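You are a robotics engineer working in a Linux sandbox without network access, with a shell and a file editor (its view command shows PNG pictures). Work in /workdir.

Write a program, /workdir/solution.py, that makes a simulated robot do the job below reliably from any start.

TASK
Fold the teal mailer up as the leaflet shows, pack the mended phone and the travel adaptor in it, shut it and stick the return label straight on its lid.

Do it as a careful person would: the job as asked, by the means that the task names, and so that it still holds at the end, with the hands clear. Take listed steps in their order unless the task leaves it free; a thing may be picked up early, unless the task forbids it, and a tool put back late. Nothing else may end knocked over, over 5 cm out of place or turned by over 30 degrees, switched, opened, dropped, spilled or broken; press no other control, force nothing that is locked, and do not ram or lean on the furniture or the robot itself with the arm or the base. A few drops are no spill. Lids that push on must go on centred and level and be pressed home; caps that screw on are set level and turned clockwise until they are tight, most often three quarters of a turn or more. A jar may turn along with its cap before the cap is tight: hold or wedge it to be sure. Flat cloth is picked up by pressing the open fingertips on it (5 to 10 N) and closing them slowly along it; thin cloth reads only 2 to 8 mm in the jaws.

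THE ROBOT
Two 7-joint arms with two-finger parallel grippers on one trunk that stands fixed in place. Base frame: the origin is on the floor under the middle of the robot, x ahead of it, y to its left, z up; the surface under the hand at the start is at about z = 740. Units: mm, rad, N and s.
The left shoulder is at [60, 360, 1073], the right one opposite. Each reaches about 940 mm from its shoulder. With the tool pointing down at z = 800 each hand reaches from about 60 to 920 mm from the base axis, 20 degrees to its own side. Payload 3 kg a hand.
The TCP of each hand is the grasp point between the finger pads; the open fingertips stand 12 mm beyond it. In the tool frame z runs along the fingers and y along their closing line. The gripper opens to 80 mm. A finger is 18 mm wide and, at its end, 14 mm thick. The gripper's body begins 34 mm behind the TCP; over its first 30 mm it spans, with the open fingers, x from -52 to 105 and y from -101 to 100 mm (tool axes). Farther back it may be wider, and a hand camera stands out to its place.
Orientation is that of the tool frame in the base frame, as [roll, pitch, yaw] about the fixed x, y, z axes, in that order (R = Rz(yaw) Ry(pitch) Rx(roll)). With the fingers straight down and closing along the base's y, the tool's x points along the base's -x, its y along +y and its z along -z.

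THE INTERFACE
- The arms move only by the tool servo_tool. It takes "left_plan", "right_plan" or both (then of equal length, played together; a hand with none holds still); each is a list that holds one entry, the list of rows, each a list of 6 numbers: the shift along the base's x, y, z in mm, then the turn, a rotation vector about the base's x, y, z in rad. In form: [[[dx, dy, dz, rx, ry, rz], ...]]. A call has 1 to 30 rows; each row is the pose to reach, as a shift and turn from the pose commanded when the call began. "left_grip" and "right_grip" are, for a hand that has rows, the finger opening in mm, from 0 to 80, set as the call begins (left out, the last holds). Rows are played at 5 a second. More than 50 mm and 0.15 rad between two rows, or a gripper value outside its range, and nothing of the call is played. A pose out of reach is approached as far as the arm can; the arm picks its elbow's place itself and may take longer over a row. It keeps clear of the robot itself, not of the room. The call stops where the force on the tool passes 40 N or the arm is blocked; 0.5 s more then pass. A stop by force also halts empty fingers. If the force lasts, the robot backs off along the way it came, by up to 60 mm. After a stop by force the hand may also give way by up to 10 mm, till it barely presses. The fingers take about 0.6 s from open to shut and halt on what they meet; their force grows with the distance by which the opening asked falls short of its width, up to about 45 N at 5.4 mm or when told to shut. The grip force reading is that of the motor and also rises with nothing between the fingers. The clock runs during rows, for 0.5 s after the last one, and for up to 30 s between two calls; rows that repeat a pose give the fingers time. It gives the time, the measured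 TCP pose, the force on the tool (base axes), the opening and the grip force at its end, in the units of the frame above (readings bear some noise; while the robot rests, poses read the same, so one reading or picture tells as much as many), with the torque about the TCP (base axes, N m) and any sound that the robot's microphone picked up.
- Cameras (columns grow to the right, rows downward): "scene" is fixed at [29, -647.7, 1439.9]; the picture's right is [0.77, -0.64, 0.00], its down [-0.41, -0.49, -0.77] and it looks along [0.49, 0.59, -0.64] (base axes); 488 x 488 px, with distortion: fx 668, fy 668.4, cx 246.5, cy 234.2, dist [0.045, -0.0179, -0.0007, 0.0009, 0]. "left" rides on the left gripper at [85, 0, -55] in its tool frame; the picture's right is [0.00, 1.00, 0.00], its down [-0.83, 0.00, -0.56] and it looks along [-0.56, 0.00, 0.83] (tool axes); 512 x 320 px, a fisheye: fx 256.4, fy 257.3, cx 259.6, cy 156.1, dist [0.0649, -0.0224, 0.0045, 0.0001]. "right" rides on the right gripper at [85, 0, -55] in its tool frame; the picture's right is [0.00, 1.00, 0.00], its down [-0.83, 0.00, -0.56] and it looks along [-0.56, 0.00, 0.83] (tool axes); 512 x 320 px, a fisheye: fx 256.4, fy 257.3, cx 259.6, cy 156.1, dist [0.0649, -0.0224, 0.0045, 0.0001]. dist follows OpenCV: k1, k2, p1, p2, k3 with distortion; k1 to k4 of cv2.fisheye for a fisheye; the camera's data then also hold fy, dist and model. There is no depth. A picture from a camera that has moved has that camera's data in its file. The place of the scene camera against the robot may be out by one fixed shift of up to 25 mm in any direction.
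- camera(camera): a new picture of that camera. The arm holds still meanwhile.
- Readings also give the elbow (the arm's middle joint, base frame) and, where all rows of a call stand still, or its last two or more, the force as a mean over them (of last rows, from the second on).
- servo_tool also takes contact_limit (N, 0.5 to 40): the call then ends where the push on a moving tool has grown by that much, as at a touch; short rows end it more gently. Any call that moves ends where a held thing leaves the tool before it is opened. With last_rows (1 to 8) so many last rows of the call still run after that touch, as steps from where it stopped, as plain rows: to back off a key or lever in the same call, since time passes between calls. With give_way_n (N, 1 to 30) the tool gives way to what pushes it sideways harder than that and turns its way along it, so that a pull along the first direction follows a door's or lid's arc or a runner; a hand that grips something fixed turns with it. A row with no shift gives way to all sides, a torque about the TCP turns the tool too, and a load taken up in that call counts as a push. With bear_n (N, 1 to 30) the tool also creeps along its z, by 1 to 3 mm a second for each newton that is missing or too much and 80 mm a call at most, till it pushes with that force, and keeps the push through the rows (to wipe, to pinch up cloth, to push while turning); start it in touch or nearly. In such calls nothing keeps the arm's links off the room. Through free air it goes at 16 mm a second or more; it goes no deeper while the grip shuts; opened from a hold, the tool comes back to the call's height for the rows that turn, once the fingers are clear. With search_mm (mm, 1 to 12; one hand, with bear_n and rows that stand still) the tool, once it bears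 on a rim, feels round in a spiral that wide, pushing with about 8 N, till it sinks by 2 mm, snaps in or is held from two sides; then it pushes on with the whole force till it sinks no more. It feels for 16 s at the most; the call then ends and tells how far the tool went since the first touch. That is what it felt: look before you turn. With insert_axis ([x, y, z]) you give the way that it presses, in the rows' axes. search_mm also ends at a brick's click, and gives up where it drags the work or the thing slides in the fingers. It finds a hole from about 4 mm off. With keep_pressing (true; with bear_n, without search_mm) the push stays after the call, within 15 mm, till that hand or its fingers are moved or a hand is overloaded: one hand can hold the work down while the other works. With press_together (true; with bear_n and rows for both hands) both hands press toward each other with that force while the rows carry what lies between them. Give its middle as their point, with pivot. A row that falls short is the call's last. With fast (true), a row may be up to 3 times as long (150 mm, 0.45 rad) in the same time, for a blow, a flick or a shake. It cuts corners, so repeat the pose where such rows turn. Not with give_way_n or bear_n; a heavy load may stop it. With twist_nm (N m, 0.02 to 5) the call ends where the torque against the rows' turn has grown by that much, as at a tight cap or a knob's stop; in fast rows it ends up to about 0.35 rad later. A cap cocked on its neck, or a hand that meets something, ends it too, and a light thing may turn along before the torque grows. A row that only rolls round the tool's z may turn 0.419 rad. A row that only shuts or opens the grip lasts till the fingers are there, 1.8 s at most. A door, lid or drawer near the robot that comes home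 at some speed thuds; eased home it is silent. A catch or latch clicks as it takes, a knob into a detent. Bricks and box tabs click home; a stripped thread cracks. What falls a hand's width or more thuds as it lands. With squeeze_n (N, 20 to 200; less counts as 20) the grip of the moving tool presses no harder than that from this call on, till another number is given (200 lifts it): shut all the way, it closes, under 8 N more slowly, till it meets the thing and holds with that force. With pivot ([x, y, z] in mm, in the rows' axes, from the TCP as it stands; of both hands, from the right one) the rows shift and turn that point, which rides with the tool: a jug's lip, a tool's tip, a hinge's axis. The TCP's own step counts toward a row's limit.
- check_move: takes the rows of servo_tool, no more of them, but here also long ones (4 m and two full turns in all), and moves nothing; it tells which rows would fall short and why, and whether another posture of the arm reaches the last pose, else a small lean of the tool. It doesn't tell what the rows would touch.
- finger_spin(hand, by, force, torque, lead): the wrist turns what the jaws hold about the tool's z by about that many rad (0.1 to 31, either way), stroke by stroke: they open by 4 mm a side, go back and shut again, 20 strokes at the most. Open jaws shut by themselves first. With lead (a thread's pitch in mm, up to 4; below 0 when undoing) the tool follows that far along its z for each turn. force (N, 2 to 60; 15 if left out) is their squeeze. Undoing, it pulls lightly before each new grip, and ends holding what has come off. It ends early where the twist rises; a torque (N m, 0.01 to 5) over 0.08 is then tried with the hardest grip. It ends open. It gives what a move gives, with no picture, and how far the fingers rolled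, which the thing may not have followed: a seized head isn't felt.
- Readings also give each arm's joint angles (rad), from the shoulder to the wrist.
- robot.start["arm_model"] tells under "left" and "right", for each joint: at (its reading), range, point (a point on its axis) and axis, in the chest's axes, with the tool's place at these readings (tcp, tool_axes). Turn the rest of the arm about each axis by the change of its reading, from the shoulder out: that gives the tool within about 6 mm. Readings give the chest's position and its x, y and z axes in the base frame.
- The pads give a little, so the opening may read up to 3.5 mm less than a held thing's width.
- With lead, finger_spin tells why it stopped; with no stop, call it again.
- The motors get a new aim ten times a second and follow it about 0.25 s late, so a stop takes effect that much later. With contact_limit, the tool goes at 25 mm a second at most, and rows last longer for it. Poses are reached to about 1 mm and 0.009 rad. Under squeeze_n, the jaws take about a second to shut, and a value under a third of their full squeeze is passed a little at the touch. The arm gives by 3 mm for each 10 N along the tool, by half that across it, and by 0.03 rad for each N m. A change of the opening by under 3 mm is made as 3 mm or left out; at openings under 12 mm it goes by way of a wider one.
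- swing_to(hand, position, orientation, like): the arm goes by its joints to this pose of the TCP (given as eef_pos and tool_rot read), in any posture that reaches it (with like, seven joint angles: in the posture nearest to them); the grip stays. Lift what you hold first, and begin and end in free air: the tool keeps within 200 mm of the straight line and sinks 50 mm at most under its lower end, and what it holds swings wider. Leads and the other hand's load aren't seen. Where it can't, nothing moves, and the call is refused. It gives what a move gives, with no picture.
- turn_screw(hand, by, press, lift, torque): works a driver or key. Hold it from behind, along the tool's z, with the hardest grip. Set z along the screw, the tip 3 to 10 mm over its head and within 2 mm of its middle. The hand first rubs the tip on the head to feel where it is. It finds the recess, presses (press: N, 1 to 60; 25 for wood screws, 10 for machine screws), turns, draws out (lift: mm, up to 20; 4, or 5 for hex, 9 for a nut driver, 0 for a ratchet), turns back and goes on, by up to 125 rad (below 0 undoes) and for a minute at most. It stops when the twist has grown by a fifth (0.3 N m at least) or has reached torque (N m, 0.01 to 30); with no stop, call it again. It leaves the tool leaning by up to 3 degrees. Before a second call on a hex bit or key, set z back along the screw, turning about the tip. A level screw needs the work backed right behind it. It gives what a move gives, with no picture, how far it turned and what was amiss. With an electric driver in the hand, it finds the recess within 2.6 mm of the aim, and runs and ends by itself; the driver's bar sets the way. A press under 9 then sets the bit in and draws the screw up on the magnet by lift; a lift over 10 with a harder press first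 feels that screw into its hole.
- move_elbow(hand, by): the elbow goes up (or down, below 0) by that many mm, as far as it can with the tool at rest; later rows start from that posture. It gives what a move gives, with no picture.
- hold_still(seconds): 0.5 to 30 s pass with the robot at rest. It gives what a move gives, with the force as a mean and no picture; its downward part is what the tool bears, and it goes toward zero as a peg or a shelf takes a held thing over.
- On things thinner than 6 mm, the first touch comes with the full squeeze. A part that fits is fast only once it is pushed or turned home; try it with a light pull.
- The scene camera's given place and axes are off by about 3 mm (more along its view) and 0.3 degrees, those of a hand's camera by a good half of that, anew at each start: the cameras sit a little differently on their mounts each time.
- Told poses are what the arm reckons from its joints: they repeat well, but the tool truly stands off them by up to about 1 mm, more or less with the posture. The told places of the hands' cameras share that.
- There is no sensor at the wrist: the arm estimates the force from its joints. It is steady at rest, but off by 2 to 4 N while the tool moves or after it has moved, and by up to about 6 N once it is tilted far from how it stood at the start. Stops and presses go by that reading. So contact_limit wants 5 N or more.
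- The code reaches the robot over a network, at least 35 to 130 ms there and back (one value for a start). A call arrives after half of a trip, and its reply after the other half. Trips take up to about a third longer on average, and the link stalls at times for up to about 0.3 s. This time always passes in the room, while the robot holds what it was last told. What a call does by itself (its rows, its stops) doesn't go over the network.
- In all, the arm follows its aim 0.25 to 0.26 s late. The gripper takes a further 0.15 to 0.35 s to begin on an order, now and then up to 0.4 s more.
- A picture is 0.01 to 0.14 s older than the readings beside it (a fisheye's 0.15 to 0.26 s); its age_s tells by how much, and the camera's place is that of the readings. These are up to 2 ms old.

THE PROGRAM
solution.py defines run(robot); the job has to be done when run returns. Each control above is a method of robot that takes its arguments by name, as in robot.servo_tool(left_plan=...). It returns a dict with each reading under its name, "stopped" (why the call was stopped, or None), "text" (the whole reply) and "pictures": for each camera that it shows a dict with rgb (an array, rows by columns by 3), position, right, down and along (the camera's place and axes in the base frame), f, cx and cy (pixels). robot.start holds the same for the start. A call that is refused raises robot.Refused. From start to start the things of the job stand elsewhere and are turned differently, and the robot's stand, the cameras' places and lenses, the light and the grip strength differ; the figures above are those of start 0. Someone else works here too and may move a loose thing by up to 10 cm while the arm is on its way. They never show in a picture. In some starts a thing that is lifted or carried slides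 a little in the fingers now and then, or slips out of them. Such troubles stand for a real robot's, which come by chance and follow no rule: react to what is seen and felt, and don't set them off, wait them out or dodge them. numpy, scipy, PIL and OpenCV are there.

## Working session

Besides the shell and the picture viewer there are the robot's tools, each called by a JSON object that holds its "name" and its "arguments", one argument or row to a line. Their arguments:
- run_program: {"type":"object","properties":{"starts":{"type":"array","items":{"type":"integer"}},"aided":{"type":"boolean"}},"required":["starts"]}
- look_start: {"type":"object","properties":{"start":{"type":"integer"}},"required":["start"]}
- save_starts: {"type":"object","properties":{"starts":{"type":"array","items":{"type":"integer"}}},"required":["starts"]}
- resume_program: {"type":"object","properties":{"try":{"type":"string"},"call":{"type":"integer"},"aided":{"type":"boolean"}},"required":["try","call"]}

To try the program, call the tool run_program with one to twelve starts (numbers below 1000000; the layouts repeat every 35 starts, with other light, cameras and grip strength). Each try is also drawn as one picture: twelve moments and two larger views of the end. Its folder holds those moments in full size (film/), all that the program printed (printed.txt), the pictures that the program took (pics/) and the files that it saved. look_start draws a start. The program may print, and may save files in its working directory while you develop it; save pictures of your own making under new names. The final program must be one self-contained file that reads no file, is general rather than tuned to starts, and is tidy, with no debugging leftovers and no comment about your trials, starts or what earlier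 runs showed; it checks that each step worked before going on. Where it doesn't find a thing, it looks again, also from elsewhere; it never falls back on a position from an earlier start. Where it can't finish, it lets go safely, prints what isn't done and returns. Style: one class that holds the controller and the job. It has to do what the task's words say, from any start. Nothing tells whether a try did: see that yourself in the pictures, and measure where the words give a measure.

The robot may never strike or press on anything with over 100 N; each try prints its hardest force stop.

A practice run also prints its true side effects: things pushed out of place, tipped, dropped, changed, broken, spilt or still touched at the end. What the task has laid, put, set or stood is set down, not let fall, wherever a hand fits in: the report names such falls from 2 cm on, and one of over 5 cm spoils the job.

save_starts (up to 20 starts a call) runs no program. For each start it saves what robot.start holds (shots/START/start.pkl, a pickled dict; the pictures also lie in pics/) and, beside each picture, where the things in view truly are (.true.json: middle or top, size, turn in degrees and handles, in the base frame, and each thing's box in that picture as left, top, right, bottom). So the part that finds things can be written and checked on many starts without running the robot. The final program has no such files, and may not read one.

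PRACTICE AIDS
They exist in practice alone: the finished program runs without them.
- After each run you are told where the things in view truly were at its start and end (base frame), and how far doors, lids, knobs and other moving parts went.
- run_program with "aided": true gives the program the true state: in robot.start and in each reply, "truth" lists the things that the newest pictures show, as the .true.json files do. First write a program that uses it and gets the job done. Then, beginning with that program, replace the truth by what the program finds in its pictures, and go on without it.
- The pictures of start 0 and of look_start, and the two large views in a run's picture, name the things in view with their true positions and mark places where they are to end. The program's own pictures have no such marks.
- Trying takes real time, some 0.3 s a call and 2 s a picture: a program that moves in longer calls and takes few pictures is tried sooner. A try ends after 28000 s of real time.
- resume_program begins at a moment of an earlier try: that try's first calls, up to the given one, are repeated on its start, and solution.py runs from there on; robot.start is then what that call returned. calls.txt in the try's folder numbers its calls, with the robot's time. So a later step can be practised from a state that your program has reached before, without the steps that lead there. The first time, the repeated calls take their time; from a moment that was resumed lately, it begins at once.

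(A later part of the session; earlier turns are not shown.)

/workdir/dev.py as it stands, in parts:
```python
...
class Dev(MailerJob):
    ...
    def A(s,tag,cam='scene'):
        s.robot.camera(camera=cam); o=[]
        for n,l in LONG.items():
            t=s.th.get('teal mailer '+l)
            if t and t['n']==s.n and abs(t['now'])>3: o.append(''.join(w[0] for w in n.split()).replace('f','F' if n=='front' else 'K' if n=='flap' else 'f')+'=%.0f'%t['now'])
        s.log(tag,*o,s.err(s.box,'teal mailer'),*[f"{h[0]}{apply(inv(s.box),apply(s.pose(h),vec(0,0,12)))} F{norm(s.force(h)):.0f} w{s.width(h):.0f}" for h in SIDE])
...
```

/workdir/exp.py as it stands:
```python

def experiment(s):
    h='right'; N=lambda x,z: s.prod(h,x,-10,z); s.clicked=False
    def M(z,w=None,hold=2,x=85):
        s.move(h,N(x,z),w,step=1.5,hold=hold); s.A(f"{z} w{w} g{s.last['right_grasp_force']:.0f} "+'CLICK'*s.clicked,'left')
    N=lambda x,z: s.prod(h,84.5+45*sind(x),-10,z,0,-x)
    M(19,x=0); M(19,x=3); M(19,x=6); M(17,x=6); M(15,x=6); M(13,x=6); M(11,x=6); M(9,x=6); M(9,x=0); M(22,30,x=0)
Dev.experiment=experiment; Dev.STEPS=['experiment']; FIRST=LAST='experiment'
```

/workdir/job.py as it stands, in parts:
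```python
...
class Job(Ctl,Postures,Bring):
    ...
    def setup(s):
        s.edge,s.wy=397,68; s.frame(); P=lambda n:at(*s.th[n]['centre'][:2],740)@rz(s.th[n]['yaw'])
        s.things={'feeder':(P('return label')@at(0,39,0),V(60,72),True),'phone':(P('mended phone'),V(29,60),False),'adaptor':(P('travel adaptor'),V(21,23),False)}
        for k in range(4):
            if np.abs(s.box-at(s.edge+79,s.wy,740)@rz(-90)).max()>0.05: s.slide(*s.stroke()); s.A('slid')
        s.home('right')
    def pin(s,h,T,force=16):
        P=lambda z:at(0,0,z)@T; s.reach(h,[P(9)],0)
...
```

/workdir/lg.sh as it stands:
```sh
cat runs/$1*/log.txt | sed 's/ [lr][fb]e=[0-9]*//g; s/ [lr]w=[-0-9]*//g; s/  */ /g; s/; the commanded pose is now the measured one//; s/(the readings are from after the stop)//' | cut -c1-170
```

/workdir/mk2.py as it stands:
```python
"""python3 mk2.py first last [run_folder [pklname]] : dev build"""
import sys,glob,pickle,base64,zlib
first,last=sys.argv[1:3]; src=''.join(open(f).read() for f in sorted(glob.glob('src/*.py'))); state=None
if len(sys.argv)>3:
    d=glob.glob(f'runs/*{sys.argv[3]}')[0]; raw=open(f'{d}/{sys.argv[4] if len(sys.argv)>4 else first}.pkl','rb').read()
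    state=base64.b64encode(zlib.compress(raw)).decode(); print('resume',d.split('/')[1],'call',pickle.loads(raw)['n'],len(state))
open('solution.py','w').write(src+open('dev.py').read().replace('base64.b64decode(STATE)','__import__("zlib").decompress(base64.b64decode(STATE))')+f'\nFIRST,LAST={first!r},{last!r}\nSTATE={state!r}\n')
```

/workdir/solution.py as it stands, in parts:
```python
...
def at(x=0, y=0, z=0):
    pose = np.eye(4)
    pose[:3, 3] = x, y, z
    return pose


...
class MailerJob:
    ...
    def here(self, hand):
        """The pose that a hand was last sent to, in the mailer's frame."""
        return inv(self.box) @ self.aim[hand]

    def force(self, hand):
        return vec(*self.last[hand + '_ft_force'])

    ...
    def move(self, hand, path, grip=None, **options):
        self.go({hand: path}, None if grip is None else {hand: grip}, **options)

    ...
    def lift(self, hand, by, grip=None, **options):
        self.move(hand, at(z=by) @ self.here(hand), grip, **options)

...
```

```bash
cd /workdir && sh lg.sh 108 | sed 's/ l\[[^]]*\]//; s/ F=90//'
```

```text
[227] == experiment 434 0
[229] 19 wNone g0 ro=90 rt=53 ri=122 (0.8 -1.0 -0.1) F19 w48 r[84.1 -9.6 23. ] F16 w14
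[231] 19 wNone g0 ro=90 rt=57 ri=120 (0.8 -1.0 -0.1) F20 w48 r[86.1 -9.5 22.8] F14 w14
[233] 19 wNone g1 ro=90 rt=60 ri=120 (0.8 -1.0 -0.1) F20 w48 r[88.1 -9.3 22.8] F14 w15
[235] 17 wNone g1 ro=90 rt=66 ri=114 (0.8 -1.0 -0.1) F20 w48 r[87.8 -9.3 22.4] F18 w14
[237] 15 wNone g1 ro=90 rt=67 ri=113 (0.8 -1.0 -0.1) F20 w48 r[87.6 -9.1 22.2] F22 w14
[239] 13 wNone g1 ro=90 rt=69 ri=111 (0.8 -1.0 -0.1) F19 w48 r[87.5 -9.1 22.1] F25 w14
[241] 11 wNone g0 ro=90 rt=70 ri=110 (0.8 -1.0 -0.1) F19 w48 r[87.4 -9.1 22. ] F30 w14
[243] 9 wNone g1 ro=90 rt=71 ri=108 (0.8 -1.0 -0.1) F19 w48 r[87.3 -9. 21.9] F33 w14
[245] 9 wNone g0 ro=90 rt=72 ri=107 (0.8 -1.0 -0.1) F22 w48 r[82.9 -9.3 21.4] F33 w14
[247] 22 w30 g0 ro=90 rt=70 ri=109 (0.8 -1.0 -0.1) F20 w48 r[84.4 -9.8 21.7] F5 w30
```

```bash
cd /workdir && grep -n "def fine" -A3 *.py | head -5 | cut -c1-250; grep -n -i -E "slot|tab\b" sim.py notes* 2>/dev/null | head -5 | cut -c1-200; sed -n '/\[187\]/,/\[204\]/p' runs/063_start33/printed.txt | tail -8 | cut -c1-170;  sed -n '1,16p' runs/064_start33/printed.txt | cut -c1-170; python3 - <<'E'
import glob
from PIL import Image
fs=sorted(glob.glob('runs/108_start2/pics/*left.png'))
W=Image.new('RGB',(1400,700))
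import numpy as np
for i,f in enumerate([fs[-10],fs[-3]]):
    a=np.array(Image.open(f).crop((190,30,330,170)).resize((700,700),Image.BICUBIC)).astype(float)
    W.paste(Image.fromarray((255*np.clip(a/110,0,1)**0.6).astype('uint8')),(i*700,0))
W.save('/tmp/m.png')
E
```

```text
job.py:201:    def fine(s):
job.py-202-        h='right' if s.side>0 else 'left'
job.py-203-        print('      ',np.round([s.th[f'teal mailer {h} '+n]['now'] for n in('outer wall','wall top','inner wall')],1),s.last[h+'_width'],s.last.get(h+'_grasp_force'),(inv(s.box)@s.pose(h)@V(0,0,12,1))[:3],s.last['text'][-60:] if s.local e
job.py-204-STAGES=['setup','front','rear','earsL','swap','earsR','scoop','swap2','vee','roll','latch','seat','unvee','hold2','scoopL','rollL','latchL','seatL','open_lid','phone','adaptor','wingL','trimL','swap3','wingR','hold_side','trimR','flap','tu
--
sim.py:34:        if name[1:]=='I': k=1 if name[0]=='r' else -1; more=f'<geom name="{name}tab" type="capsule" size=".0015" fromto="{f((k*221,-7.5,0,k*221,7.5,0))}" {look}/>'
sim.py:53:    {''.join(f'<connect name="{n}tab" site1="{n}t1" site2="{n}t2" active="false" solref="0.01 1"/>' for n in 'lr')}</equality>
sim.py:77:    def tab(s,n): return s.d.body('base').xmat.reshape(3,3).T@(s.d.site(n+'t1').xpos-s.d.site(n+'t2').xpos)*1000
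sim.py:80:            t=s.tab(n); i=s.m.equality(n+'tab').id
sim.py:194:        w=s.w; s.clear(); return ' '.join(f"{h[0]}:j{w[h][1]} {w[h][0]:.2f}"+(f" MISS {w[h][2]:.0f}" if w[h][2]>2 else '') for h in s.a)+f" gap {w['gap']:.0f}{w.get('pair','')}"+(f" body {w
[196] 16 lF22w47 rF31w9 F=90 lbe=79 lfe=83 lW=-3 rbe=90 rfe=90 rI=110 rW=-5 rO=90 rT=70 | base [1. 0. 1.] yaw -91.0 t0
       [ 90.4  69.9 110.2] 9.1 30.8 [85.3 -9.9 28.7] 
[198] 13 lF21w47 rF37w9 F=90 lbe=79 lfe=83 lW=-3 rbe=90 rfe=90 rI=101 rW=-5 rO=90 rT=79 | base [1. 0. 1.] yaw -91.0 t0
       [ 90.4  79.2 101.1] 9.3 31.5 [85.3 -9.5 27.5] 
   # 199 ['heard: click', 'stopped in row 2 (right hand): the force on the tool passed its limit at 41 N (the readings are from after the stop); the commanded pose is now
HALT stopped in row 2 (right hand): the force on the tool passed its limit at 41 N (the readings are from after the stop); the commanded pose is now the measured one olut
[199]  l p [-87.1 -28.5  54.7] e [-0.4  1.2 -0.3] F [-1.7 -0.   6.3] w 46.9 r p [85.1 -8.7 39.2] e [0. 0. 0.] F [1.9 0.6 3.8] w 9.3
[200]  F=90 lbe=79 lfe=83 lW=-3 rbe=90 rfe=90 rI=100 rW=-5 rO=90 rT=80 | base [-0.  1.  1.] yaw -91.0 t0
== seat 190 312
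[193] touch lF20w47 rF5w14 F=90 lbe=79 lfe=83 lW=-3 rbe=90 rfe=90 rI=109 rW=-5 rO=90 rT=70 | base [1. 0. 1.] yaw -91.0 t0
       [ 89.9  69.7 108.7] 14.2 0.1 [84.6 -9.5 21.8] 
   # 194 ['heard: click']
[195] w10 lF20w47 rF5w13 F=90 lbe=79 lfe=83 lW=-3 rbe=90 rfe=90 rI=98 rW=-5 rO=90 rT=81 | base [1. 0. 1.] yaw -91.0 t0
       [89.6 81.  98.2] 13.3 0.1 [84.7 -9.8 21. ] 
[197] 17 lF20w47 rF10w11 F=90 lbe=79 lfe=83 lW=-3 rbe=90 rfe=90 rI=98 rW=-5 rO=90 rT=81 | base [1. 0. 1.] yaw -91.0 t0
       [89.7 81.  98.2] 10.8 1.6 [85.  -9.7 20.9] 
[199] 14 lF19w47 rF16w11 B=91 F=90 lbe=79 lfe=83 lW=-3 rbe=90 rfe=90 rI=93 rO=90 rT=86 | base [1. 0. 1.] yaw -91.0 t0
       [89.9 86.5 92.8] 11.2 3.3 [84.9 -9.6 20.1] 
[201] 11 lF19w47 rF22w12 B=91 F=90 lbe=79 lfe=83 lW=-3 rbe=90 rfe=90 rI=90 rO=90 rT=90 | base [1. 0. 1.] yaw -91.0 t0
       [90.2 89.7 89.6] 11.6 4.5 [84.5 -9.6 19.8] 
[203] open lF20w47 rF0w30 F=90 lbe=79 lfe=83 lW=-3 rbe=90 rfe=89 rI=90 rW=-5 rO=90 rT=90 | base [1. 0. 2.] yaw -91.0 t0
       [89.6 89.7 89.6] 29.6 0.1 [85.  -9.9 21.9] 
[205] up lF19w47 rF2w30 F=90 lbe=79 lfe=83 rbe=90 rfe=89 rI=90 rW=-5 rO=90 rT=90 | base [1. 0. 2.] yaw -91.0 t0
       [89.6 89.7 89.6] 29.6 0.0 [ 85.1 -10.1  91.8] 
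```

```bash
cd /workdir && python3 - <<'E'
s=open('exp.py').read()
a=s.index("    M(19,x=0)"); b=s.index("Dev.experiment")
s=s[:a]+'''    M(17,x=0); M(14,x=0); M(19,x=0)
    clamp=s.here('left'); s.move('left',at(0,-3,3)@clamp,58,hold=3); s.A('unclamped')
    M(19,x=3); M(19,x=5); M(16,x=5); M(13,x=5); M(13,x=3); M(10,x=3); M(10,x=5); M(8.5,x=5); M(8.5,x=2); M(22,30,x=0)
'''+s[b:]
open('exp.py','w').write(s)
E
sed -i "s/'=%.0f'%t\['now'\])/'=%.1f'%t['now'])/" dev.py; sed -i 's/e=\[0-9\]\*/e=[0-9.]*/; s/w=\[-0-9\]\*/w=[-0-9.]*/' lg.sh
python3 mk2.py roll_right roll_right 102_start2 && cat exp.py >> solution.py
```

```text
resume 102_start2 call 227 292856
```

{"name": "resume_program", "arguments": {
  "try": "104_start2",
  "call": 244,
  "aided": true
}}

```text
start 2: the program ran to its end; ended at 455 s after 28 calls; force stops 0; side effects: ret box left back ear is still touched; ret box right roll is still touched; picture: runs/109_start2/film.png
truly, at the start (base frame, mm): teal mailer middle [641.0, 75.0, 741.0], turned 173.0 degrees; mended phone middle [602.0, 456.0, 748.0], turned 102.0 degrees; teal mailer inside top [641.0, 71.0, 743.0], turned 173.0 degrees; travel adaptor middle [751.0, 308.0, 751.0], turned -15.0 degrees; return label middle [608.0, -263.0, 815.0], turned -122.0 degrees; teal mailer tuck flap middle [612.0, -166.0, 741.0], turned to -0.0 degrees (shut 90.0, open 0.0); label feeder middle [651.0, -290.0, 777.0], turned -122.0 degrees; teal mailer lid middle [622.0, -89.0, 741.0], turned to -0.0 degrees (shut 90.0, open 0.0); teal mailer right lid wing middle [522.0, -76.0, 741.0], turned to 0.0 degrees (shut 90.0, open 0.0); teal mailer left lid wing middle [721.0, -100.0, 741.0], turned to 0.0 degrees (shut 90.0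, open 0.0); teal mailer back wall middle [631.0, -8.0, 741.0], turned to -0.0 degrees (shut 90.0, open 0.0); teal mailer right back ear middle [525.0, 7.0, 741.0], turned to 0.0 degrees (shut 90.0, open 0.0); teal mailer left back ear middle [738.0, -19.0, 741.0], turned to 0.0 degrees (shut 90.0, open 0.0); teal mailer right front ear middle [544.0, 169.0, 741.0], turned to -0.0 degrees (shut 90.0, open 0.0); teal mailer right outer wall middle [522.0, 89.0, 741.0], turned to -0.0 degrees (shut 90.0, open 0.0); teal mailer front wall middle [651.0, 157.0, 741.0], turned to 0.0 degrees (shut 90.0, open 0.0)
truly, at the end (base frame, mm): teal mailer middle [532.0, 193.0, 741.0], turned -90.0 degrees; mended phone middle [701.0, 486.0, 748.0], turned 0.0 degrees; teal mailer inside top [536.0, 193.0, 743.0], turned -90.0 degrees; travel adaptor middle [808.0, 526.0, 751.0], turned 0.0 degrees; return label middle [608.0, -263.0, 815.0], turned -122.0 degrees; teal mailer right outer wall middle [532.0, 104.0, 773.0], turned to 89.6 degrees (shut 90.0, open 0.0); teal mailer right inner wall middle [532.0, 114.0, 776.0], turned to 105.4 degrees (shut 90.0, open 0.0); teal mailer left front ear middle [498.0, 281.0, 775.0], turned to 82.4 degrees (shut 90.0, open 0.0); teal mailer right front ear middle [498.0, 108.0, 775.0], turned to 89.4 degrees (shut 90.0, open 0.0); teal mailer right wall top middle [532.0, 107.0, 806.0], turned to 69.2 degrees (shut 90.0, open 0.0); teal mailer right back ear middle [560.0, 108.0, 771.0], turned to 89.5 degrees (shut 90.0, open 0.0); teal mailer left back ear middle [561.0, 282.0, 771.0], turned to 78.4 degrees (shut 90.0, open 0.0); teal mailer left outer wall middle [533.0, 313.0, 742.0], turned to 0.8 degrees (shut 90.0, open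 0.0); teal mailer left wall top middle [533.0, 348.0, 742.0], turned to 0.0 degrees (shut 90.0, open 0.0); teal mailer front wall middle [476.0, 193.0, 772.0], turned to 80.8 degrees (shut 90.0, open 0.0); teal mailer right lid wing middle [583.0, 93.0, 854.0], turned to -4.3 degrees (shut 90.0, open 0.0)
truly, parts that move: teal mailer tuck flap turns from 90 (shut) to 0 (open) degrees: -0 at the start, -0 to -0 on the way, -0 at the end; teal mailer lid turns from 90 (shut) to 0 (open) degrees: -0 at the start, -0 to -0 on the way, -0 at the end; teal mailer right lid wing turns from 90 (shut) to 0 (open) degrees: 0 at the start, -4.3 to 0 on the way, -4.3 at the end; teal mailer left lid wing turns from 90 (shut) to 0 (open) degrees: 0 at the start, -4.3 to 0 on the way, -4.3 at the end; teal mailer back wall turns from 90 (shut) to 0 (open) degrees: -0 at the start, -0 to 91.4 on the way, 91.4 at the end; teal mailer right back ear turns from 90 (shut) to 0 (open) degrees: 0 at the start, 0 to 89.5 on the way, 89.5 at the end; teal mailer left back ear turns from 90 (shut) to 0 (open) degrees: 0 at the start, 0 to 80.1 on the way, 78.4 at the end; teal mailer right front ear turns from 90 (shut) to 0 (open) degrees: -0 at the start, -0 to 90.2 on the way, 89.4 at the end
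DONE
```

```bash
cd /workdir && sh lg.sh 109 | sed 's/ l\[[^]]*\]//; s/ wNone//; s/(.*)//'
```

```text
[227] == experiment 434 0
[229] 17 g0 F=90.2 ro=90.3 rt=55.8 ri=118.6  F19 w48 r[83.9 -9.4 22.7] F17 w14
[231] 14 g0 F=90.2 ro=90.1 rt=68.5 ri=105.7  F20 w48 r[83. -9.4 21.6] F24 w14
[233] 19 g0 F=90.2 ro=89.9 rt=68.9 ri=105.8  F20 w48 r[83.5 -9.5 21.6] F12 w14
[235] unclamped F=81.0 b=91.4 ro=89.8 rt=69.1 ri=105.8  F12 w58 r[84. -9. 21.6] F12 w14
[237] 19 g0 F=81.0 b=91.4 ro=89.8 rt=69.4 ri=108.4  F12 w58 r[86.1 -9.3 21.9] F12 w14
[239] 19 g1 F=81.0 ro=89.9 rt=69.3 ri=109.3  F12 w58 r[87.3 -9.2 21.9] F12 w15
[241] 16 g1 F=81.1 ro=89.9 rt=69.3 ri=109.4  F12 w58 r[87.2 -9.1 21.8] F18 w15
[243] 13 g1 F=81.1 b=91.4 ro=89.9 rt=69.4 ri=109.3  F11 w58 r[87. -9.1 21.8] F26 w14
[245] 13 g0 F=81.1 b=91.4 ro=89.9 rt=69.6 ri=109.0  F11 w58 r[85.9 -8.9 21.7] F26 w14
[247] 10 g0 F=81.1 b=91.4 ro=89.9 rt=69.9 ri=108.7  F10 w58 r[85.6 -8.8 21.6] F34 w14
[249] 10 g0 F=81.1 b=91.4 ro=89.9 rt=69.6 ri=109.0  F11 w58 r[86.5 -8.6 21.7] F31 w14
[251] 8.5 g0 F=81.1 b=91.4 ro=89.9 rt=69.6 ri=109.0  F11 w58 r[86.4 -8.6 21.7] F36 w14
[253] 8.5 g0 F=81.1 b=91.4 ro=89.9 rt=70.1 ri=108.5  F10 w58 r[84.3 -8.6 21.6] F36 w14
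[255] 22 w30 g0 F=80.8 b=91.4 ro=89.6 rt=69.2 ri=105.4  F12 w58 r[84. -9.2 21.9] F5 w30
```

```bash
cd /workdir && python3 - <<'E'
s=open('exp.py').read()
a=s.index("    M(17,x=0); M(14,x=0)"); b=s.index("Dev.experiment")
s=s[:a]+'''    M(12,x=0,hold=10); M(22,x=0); M(22,x=6.5); M(18,x=6.5); M(15,x=6.5); M(12,x=6.5); M(10,x=6.5); M(8.5,x=6.5)
    try: s.move(h,N(6.5,0),step=3)
    except Trouble: pass
    s.A('shove '+'CLICK'*s.clicked,'left'); M(22,30,x=0)
'''+s[b:]
open('exp.py','w').write(s)
E
python3 mk2.py roll_right roll_right 102_start2 && cat exp.py >> solution.py
```

```text
resume 102_start2 call 227 292856
```

{"name": "resume_program", "arguments": {
  "try": "104_start2",
  "call": 244,
  "aided": true
}}

```text
start 2: the program ran to its end; ended at 452 s after 20 calls; force stops 1, the hardest at 46 N; side effects: ret box front is still touched; ret box left front ear is still touched; ret box left back ear is still touched; ret box right inner is still touched; ret box right roll is still touched; picture: runs/110_start2/film.png
truly, at the start (base frame, mm): teal mailer middle [641.0, 75.0, 741.0], turned 173.0 degrees; mended phone middle [602.0, 456.0, 748.0], turned 102.0 degrees; teal mailer inside top [641.0, 71.0, 743.0], turned 173.0 degrees; travel adaptor middle [751.0, 308.0, 751.0], turned -15.0 degrees; return label middle [608.0, -263.0, 815.0], turned -122.0 degrees; teal mailer tuck flap middle [612.0, -166.0, 741.0], turned to -0.0 degrees (shut 90.0, open 0.0); label feeder middle [651.0, -290.0, 777.0], turned -122.0 degrees; teal mailer lid middle [622.0, -89.0, 741.0], turned to -0.0 degrees (shut 90.0, open 0.0); teal mailer right lid wing middle [522.0, -76.0, 741.0], turned to 0.0 degrees (shut 90.0, open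 0.0); teal mailer left lid wing middle [721.0, -100.0, 741.0], turned to 0.0 degrees (shut 90.0, open 0.0); teal mailer back wall middle [631.0, -8.0, 741.0], turned to -0.0 degrees (shut 90.0, open 0.0); teal mailer right back ear middle [525.0, 7.0, 741.0], turned to 0.0 degrees (shut 90.0, open 0.0); teal mailer left back ear middle [738.0, -19.0, 741.0], turned to 0.0 degrees (shut 90.0, open 0.0); teal mailer right front ear middle [544.0, 169.0, 741.0], turned to -0.0 degrees (shut 90.0, open 0.0); teal mailer right outer wall middle [522.0, 89.0, 741.0], turned to -0.0 degrees (shut 90.0, open 0.0); teal mailer front wall middle [651.0, 157.0, 741.0], turned to 0.0 degrees (shut 90.0, open 0.0)
truly, at the end (base frame, mm): teal mailer middle [533.0, 193.0, 741.0], turned -90.0 degrees; mended phone middle [701.0, 486.0, 748.0], turned 0.0 degrees; teal mailer inside top [537.0, 193.0, 743.0], turned -90.0 degrees; travel adaptor middle [808.0, 526.0, 751.0], turned 0.0 degrees; return label middle [608.0, -263.0, 815.0], turned -122.0 degrees; teal mailer right outer wall middle [533.0, 104.0, 773.0], turned to 89.0 degrees (shut 90.0, open 0.0); teal mailer right front ear middle [504.0, 108.0, 772.0], turned to 89.4 degrees (shut 90.0, open 0.0); teal mailer right inner wall middle [533.0, 118.0, 778.0], turned to 100.1 degrees (shut 90.0, open 0.0); teal mailer left front ear middle [503.0, 281.0, 772.0], turned to 83.0 degrees (shut 90.0, open 0.0); teal mailer right wall top middle [533.0, 107.0, 806.0], turned to 65.3 degrees (shut 90.0, open 0.0); teal mailer left back ear middle [561.0, 282.0, 771.0], turned to 79.6 degrees (shut 90.0, open 0.0); teal mailer left outer wall middle [533.0, 313.0, 742.0], turned to 0.7 degrees (shut 90.0, open 0.0);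 teal mailer left wall top middle [533.0, 348.0, 742.0], turned to 0.0 degrees (shut 90.0, open 0.0); teal mailer front wall middle [481.0, 193.0, 773.0], turned to 88.8 degrees (shut 90.0, open 0.0); teal mailer left lid wing middle [584.0, 293.0, 854.0], turned to -4.3 degrees (shut 90.0, open 0.0); teal mailer right lid wing middle [585.0, 93.0, 854.0], turned to -4.3 degrees (shut 90.0, open 0.0)
truly, parts that move: teal mailer tuck flap turns from 90 (shut) to 0 (open) degrees: -0 at the start, -0 to -0 on the way, -0 at the end; teal mailer lid turns from 90 (shut) to 0 (open) degrees: -0 at the start, -0 to -0 on the way, -0 at the end; teal mailer right lid wing turns from 90 (shut) to 0 (open) degrees: 0 at the start, -4.3 to 0 on the way, -4.3 at the end; teal mailer left lid wing turns from 90 (shut) to 0 (open) degrees: 0 at the start, -4.3 to 0 on the way, -4.3 at the end; teal mailer back wall turns from 90 (shut) to 0 (open) degrees: -0 at the start, -0 to -0 on the way, -0 at the end; teal mailer right back ear turns from 90 (shut) to 0 (open) degrees: 0 at the start, 0 to 89.5 on the way, 89.4 at the end; teal mailer left back ear turns from 90 (shut) to 0 (open) degrees: 0 at the start, 0 to 80.1 on the way, 79.6 at the end; teal mailer right front ear turns from 90 (shut) to 0 (open) degrees: -0 at the start, -0 to 90.2 on the way, 89.4 at the end
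DONE
```

```bash
cd /workdir && sh lg.sh 110 | sed 's/ l\[[^]]*\]//; s/ wNone//; s/(.*)//'
```

```text
[227] == experiment 434 0
[229] 12 g1 F=90.2 ro=90.0 rt=69.4 ri=104.8  F19 w48 r[83. -9.3 21.7] F27 w14
[231] 22 g0 F=90.2 ro=89.8 rt=69.3 ri=105.6  F20 w48 r[84. -9.5 21.9] F6 w14
[233] 22 g1 F=90.2 ro=90.0 rt=68.8 ri=110.9  F21 w48 r[87.7 -9.7 22.1] F8 w15
[235] 18 g0 F=90.2 ro=90.0 rt=68.8 ri=111.0  F20 w48 r[87.5 -9.3 22. ] F16 w14
[237] 15 g1 F=90.2 ro=90.0 rt=69.2 ri=110.5  F20 w48 r[87.5 -9.2 21.9] F20 w14
[239] 12 g0 F=90.2 ro=89.9 rt=70.0 ri=109.5  F19 w48 r[87.3 -9. 21.8] F27 w14
[241] 10 g0 F=90.2 ro=89.9 rt=70.8 ri=108.5  F19 w48 r[87.1 -9. 21.6] F32 w14
[243] 8.5 g0 F=90.1 ro=89.8 rt=71.4 ri=107.6  F22 w48 r[87.1 -8.9 21.7] F37 w14
[244] # ['stopped in row 2 : the force on the tool passed its limit at 46 N ']
[245] shove F=88.9 ro=89.9 rt=69.2 ri=109.7  F3 w48 r[86.5 -7.4 21.9] F4 w14
[247] 22 w30 g0 F=88.8 ro=89.0 rt=65.3 ri=100.1  F4 w48 r[84.4 -9.9 22.3] F5 w30
```

View /tmp/m.png

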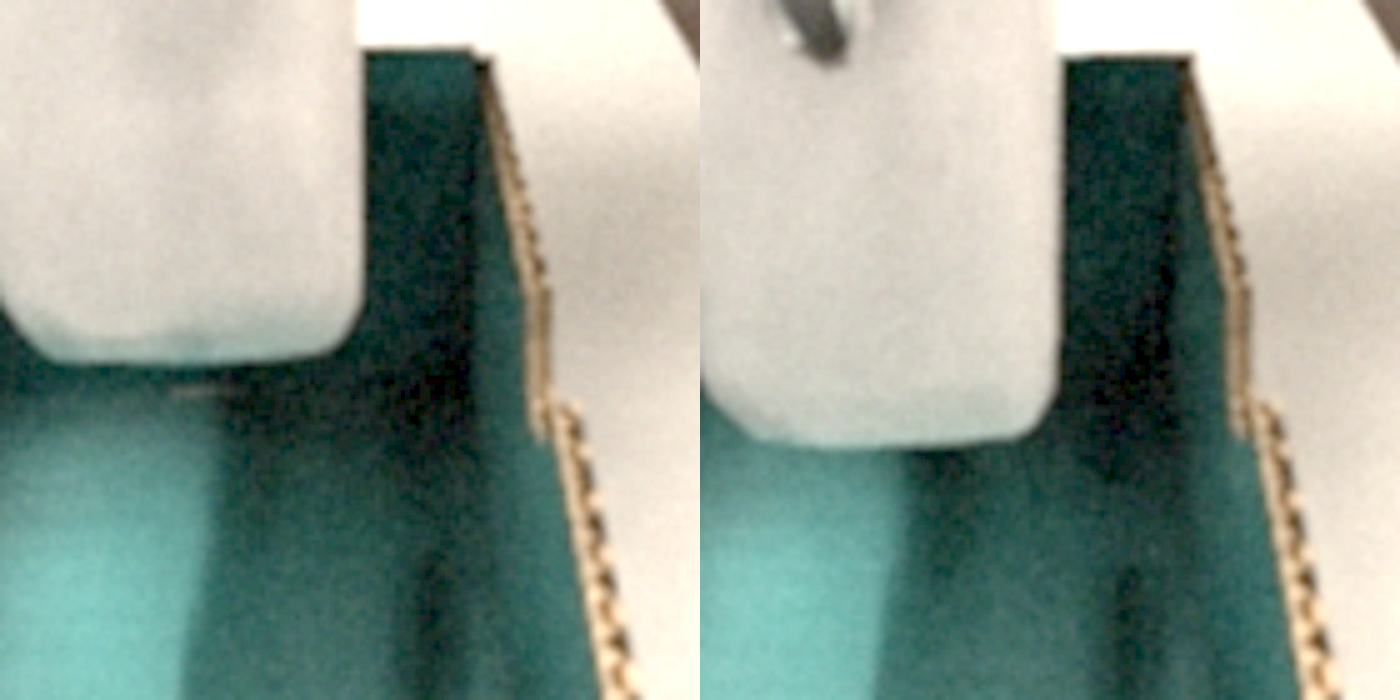

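```bash
cd /workdir && grep -l "heard: click" runs/*/printed.txt runs/*/log.txt | tr '\n' ' '; echo; grep -B3 -A3 "click" runs/061*/printed.txt runs/062*/printed.txt | sed 's/runs.//; s/_start33.printed.txt//; s/ *l[fb]e=[0-9]*//g; s/ *[lr]W=[-0-9]*//g; s/yaw.*//' | cut -c1-150 | head -20; sed -n '/\[25[0-9]\]/,+1p' runs/064_start33/printed.txt | cut -c1-110 | head -14; grep -n click runs/064_start33/printed.txt | cut -c1-80
```

```text
runs/063_start33/printed.txt runs/064_start33/printed.txt 
[252] touch lF8w14 rF2w3 F=90 lbe=90 lfe=90 lI=109 lO=90 lT=70 rbe=89 rfe=89 rI=90 rO=90 rT=90 | base [0. 0. 2
       [ 89.9  69.8 108.8] 14.2 0.0 [-84.8 -10.1  22.3] 
[254] w10 lF7w9 rF3w3 F=90 lbe=90 lfe=90 lI=109 lO=90 lT=71 rbe=89 rfe=89 rI=90 rO=90 rT=90 | base [1. 0. 2.] 
       [ 90.2  71.4 108.7] 9.3 15.3 [-84.9  -9.6  22. ] 
[256] 17 lF8w10 rF2w3 F=90 lbe=90 lfe=90 lI=97 lO=90 lT=83 rbe=89 rfe=89 rI=90 rO=90 rT=90 | base [0. 0. 2.] y
       [90.3 82.9 96.9] 10.1 2.4 [-84.8 -10.   20.9] 
[258] open lF2w30 rF1w3 F=90 lbe=89 lfe=89 lI=96 lO=90 lT=83 rbe=89 rfe=89 rI=90 rO=90 rT=90 | base [ 0. -1.  
       [89.6 82.9 96.4] 30.0 0.0 [-85.3 -10.4  22.2] 
4:   # 194 ['heard: click']
49:   # 255 ['heard: click']
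```

```bash
cd /workdir && python3 - <<'E'
s=open('exp.py').read()
a=s.index("    M(12,x=0,hold=10)"); b=s.index("Dev.experiment")
s=s[:a]+'''    for k in range(4):
        s.lift('left',2.5); s.A(f"lift Fz={s.force('left')[2]:.0f}")
    M(19,x=0); M(19,x=6); M(16,x=6); M(13,x=6); M(10,x=6); M(8.5,x=6); M(22,30,x=0)
'''+s[b:]
open('exp.py','w').write(s)
E
python3 mk2.py roll_right roll_right 102_start2 && cat exp.py >> solution.py
```

```text
resume 102_start2 call 227 292856
```

{"name": "resume_program", "arguments": {
  "try": "104_start2",
  "call": 244,
  "aided": true
}}

```text
start 2: the program ran to its end; ended at 448 s after 22 calls; force stops 0; side effects: ret box front is still touched; ret box left front ear is still touched; ret box left back ear is still touched; ret box right inner is still touched; ret box right roll is still touched; picture: runs/111_start2/film.png
truly, at the start (base frame, mm): teal mailer middle [641.0, 75.0, 741.0], turned 173.0 degrees; mended phone middle [602.0, 456.0, 748.0], turned 102.0 degrees; teal mailer inside top [641.0, 71.0, 743.0], turned 173.0 degrees; travel adaptor middle [751.0, 308.0, 751.0], turned -15.0 degrees; return label middle [608.0, -263.0, 815.0], turned -122.0 degrees; teal mailer tuck flap middle [612.0, -166.0, 741.0], turned to -0.0 degrees (shut 90.0, open 0.0); label feeder middle [651.0, -290.0, 777.0], turned -122.0 degrees; teal mailer lid middle [622.0, -89.0, 741.0], turned to -0.0 degrees (shut 90.0, open 0.0); teal mailer right lid wing middle [522.0, -76.0, 741.0], turned to 0.0 degrees (shut 90.0, open 0.0); teal mailer left lid wing middle [721.0, -100.0, 741.0], turned to 0.0 degrees (shut 90.0, open 0.0); teal mailer back wall middle [631.0, -8.0, 741.0], turned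 to -0.0 degrees (shut 90.0, open 0.0); teal mailer right back ear middle [525.0, 7.0, 741.0], turned to 0.0 degrees (shut 90.0, open 0.0); teal mailer left back ear middle [738.0, -19.0, 741.0], turned to 0.0 degrees (shut 90.0, open 0.0); teal mailer right front ear middle [544.0, 169.0, 741.0], turned to -0.0 degrees (shut 90.0, open 0.0); teal mailer right outer wall middle [522.0, 89.0, 741.0], turned to -0.0 degrees (shut 90.0, open 0.0); teal mailer front wall middle [651.0, 157.0, 741.0], turned to 0.0 degrees (shut 90.0, open 0.0)
truly, at the end (base frame, mm): teal mailer middle [531.0, 193.0, 742.0], turned -89.0 degrees; mended phone middle [701.0, 486.0, 748.0], turned 0.0 degrees; teal mailer inside top [535.0, 193.0, 743.0], turned -89.0 degrees; travel adaptor middle [808.0, 526.0, 751.0], turned 0.0 degrees; return label middle [608.0, -263.0, 815.0], turned -122.0 degrees; teal mailer right outer wall middle [532.0, 104.0, 773.0], turned to 89.0 degrees (shut 90.0, open 0.0); teal mailer right inner wall middle [532.0, 118.0, 778.0], turned to 98.3 degrees (shut 90.0, open 0.0); teal mailer right front ear middle [502.0, 108.0, 772.0], turned to 89.3 degrees (shut 90.0, open 0.0); teal mailer left front ear middle [500.0, 281.0, 773.0], turned to 81.4 degrees (shut 90.0, open 0.0); teal mailer right wall top middle [532.0, 107.0, 806.0], turned to 67.4 degrees (shut 90.0, open 0.0); teal mailer left back ear middle [559.0, 283.0, 772.0], turned to 77.5 degrees (shut 90.0, open 0.0); teal mailer left outer wall middle [530.0, 313.0, 743.0], turned to 0.8 degrees (shut 90.0, open 0.0); teal mailer left wall top middle [529.0, 348.0, 743.0], turned to 0.0 degrees (shut 90.0, open 0.0); teal mailer front wall middle [479.0, 193.0, 773.0], turned to 88.1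 degrees (shut 90.0, open 0.0); teal mailer left lid wing middle [582.0, 294.0, 855.0], turned to -4.3 degrees (shut 90.0, open 0.0); teal mailer right lid wing middle [585.0, 94.0, 854.0], turned to -4.3 degrees (shut 90.0, open 0.0)
truly, parts that move: teal mailer tuck flap turns from 90 (shut) to 0 (open) degrees: -0 at the start, -0 to -0 on the way, -0 at the end; teal mailer lid turns from 90 (shut) to 0 (open) degrees: -0 at the start, -0 to -0 on the way, -0 at the end; teal mailer right lid wing turns from 90 (shut) to 0 (open) degrees: 0 at the start, -4.3 to 0 on the way, -4.3 at the end; teal mailer left lid wing turns from 90 (shut) to 0 (open) degrees: 0 at the start, -4.3 to 0 on the way, -4.3 at the end; teal mailer back wall turns from 90 (shut) to 0 (open) degrees: -0 at the start, -0 to -0 on the way, -0 at the end; teal mailer right back ear turns from 90 (shut) to 0 (open) degrees: 0 at the start, 0 to 89.5 on the way, 89.4 at the end; teal mailer left back ear turns from 90 (shut) to 0 (open) degrees: 0 at the start, 0 to 80.1 on the way, 77.5 at the end; teal mailer right front ear turns from 90 (shut) to 0 (open) degrees: -0 at the start, -0 to 90.2 on the way, 89.3 at the end
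DONE
```

```bash
cd /workdir && sh lg.sh 111 | sed 's/ wNone//; s/(.*)//'
```

```text
[227] == experiment 434 0
[229] lift Fz=10 F=90.2 ro=90.4 rt=50.4 ri=123.5  l[-75.1 -28.7 50.5] F11 w48 r[84. -9.5 23.2] F9 w14
[231] lift Fz=4 F=89.7 ro=90.4 rt=50.8 ri=123.1  l[-75.3 -29. 51. ] F6 w48 r[84. -9.4 23.1] F9 w14
[233] lift Fz=0 F=89.0 ro=90.4 rt=51.1 ri=122.9  l[-75.6 -29.8 52. ] F3 w48 r[83.8 -9.2 23.1] F8 w14
[235] lift Fz=-4 F=88.4 ro=90.4 rt=51.5 ri=122.7  l[-76.3 -30.4 53.7] F5 w48 r[83.8 -8.9 23.4] F9 w14
[237] 19 g0 F=88.3 ro=89.7 rt=68.3 ri=107.0  l[-76.4 -30.5 54. ] F4 w48 r[83.7 -9.3 21.8] F13 w14
[239] 19 g2 F=88.3 ro=89.9 rt=69.4 ri=109.0  l[-76.3 -30.7 53.9] F4 w48 r[86.8 -9.2 22. ] F12 w15
[241] 16 g1 F=88.2 ro=89.9 rt=69.4 ri=109.1  l[-76.4 -30.7 53.9] F5 w48 r[86.8 -9. 22. ] F18 w15
[243] 13 g1 F=88.2 ro=89.9 rt=69.5 ri=109.1  l[-76.4 -30.7 53.8] F5 w48 r[86.6 -8.6 21.9] F25 w15
[245] 10 g1 F=88.1 ro=89.9 rt=69.6 ri=109.0  l[-76.5 -30.8 54. ] F5 w48 r[86.6 -8.4 21.8] F31 w15
[247] 8.5 g1 F=88.1 ro=89.9 rt=69.6 ri=109.0  l[-76.6 -30.8 53.9] F5 w48 r[86.4 -8.3 21.8] F35 w14
[249] 22 w30 g1 F=88.1 ro=89.0 rt=67.4 ri=98.3  l[-76.5 -30.5 53.9] F3 w48 r[84.1 -8.5 22.1] F7 w31
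```

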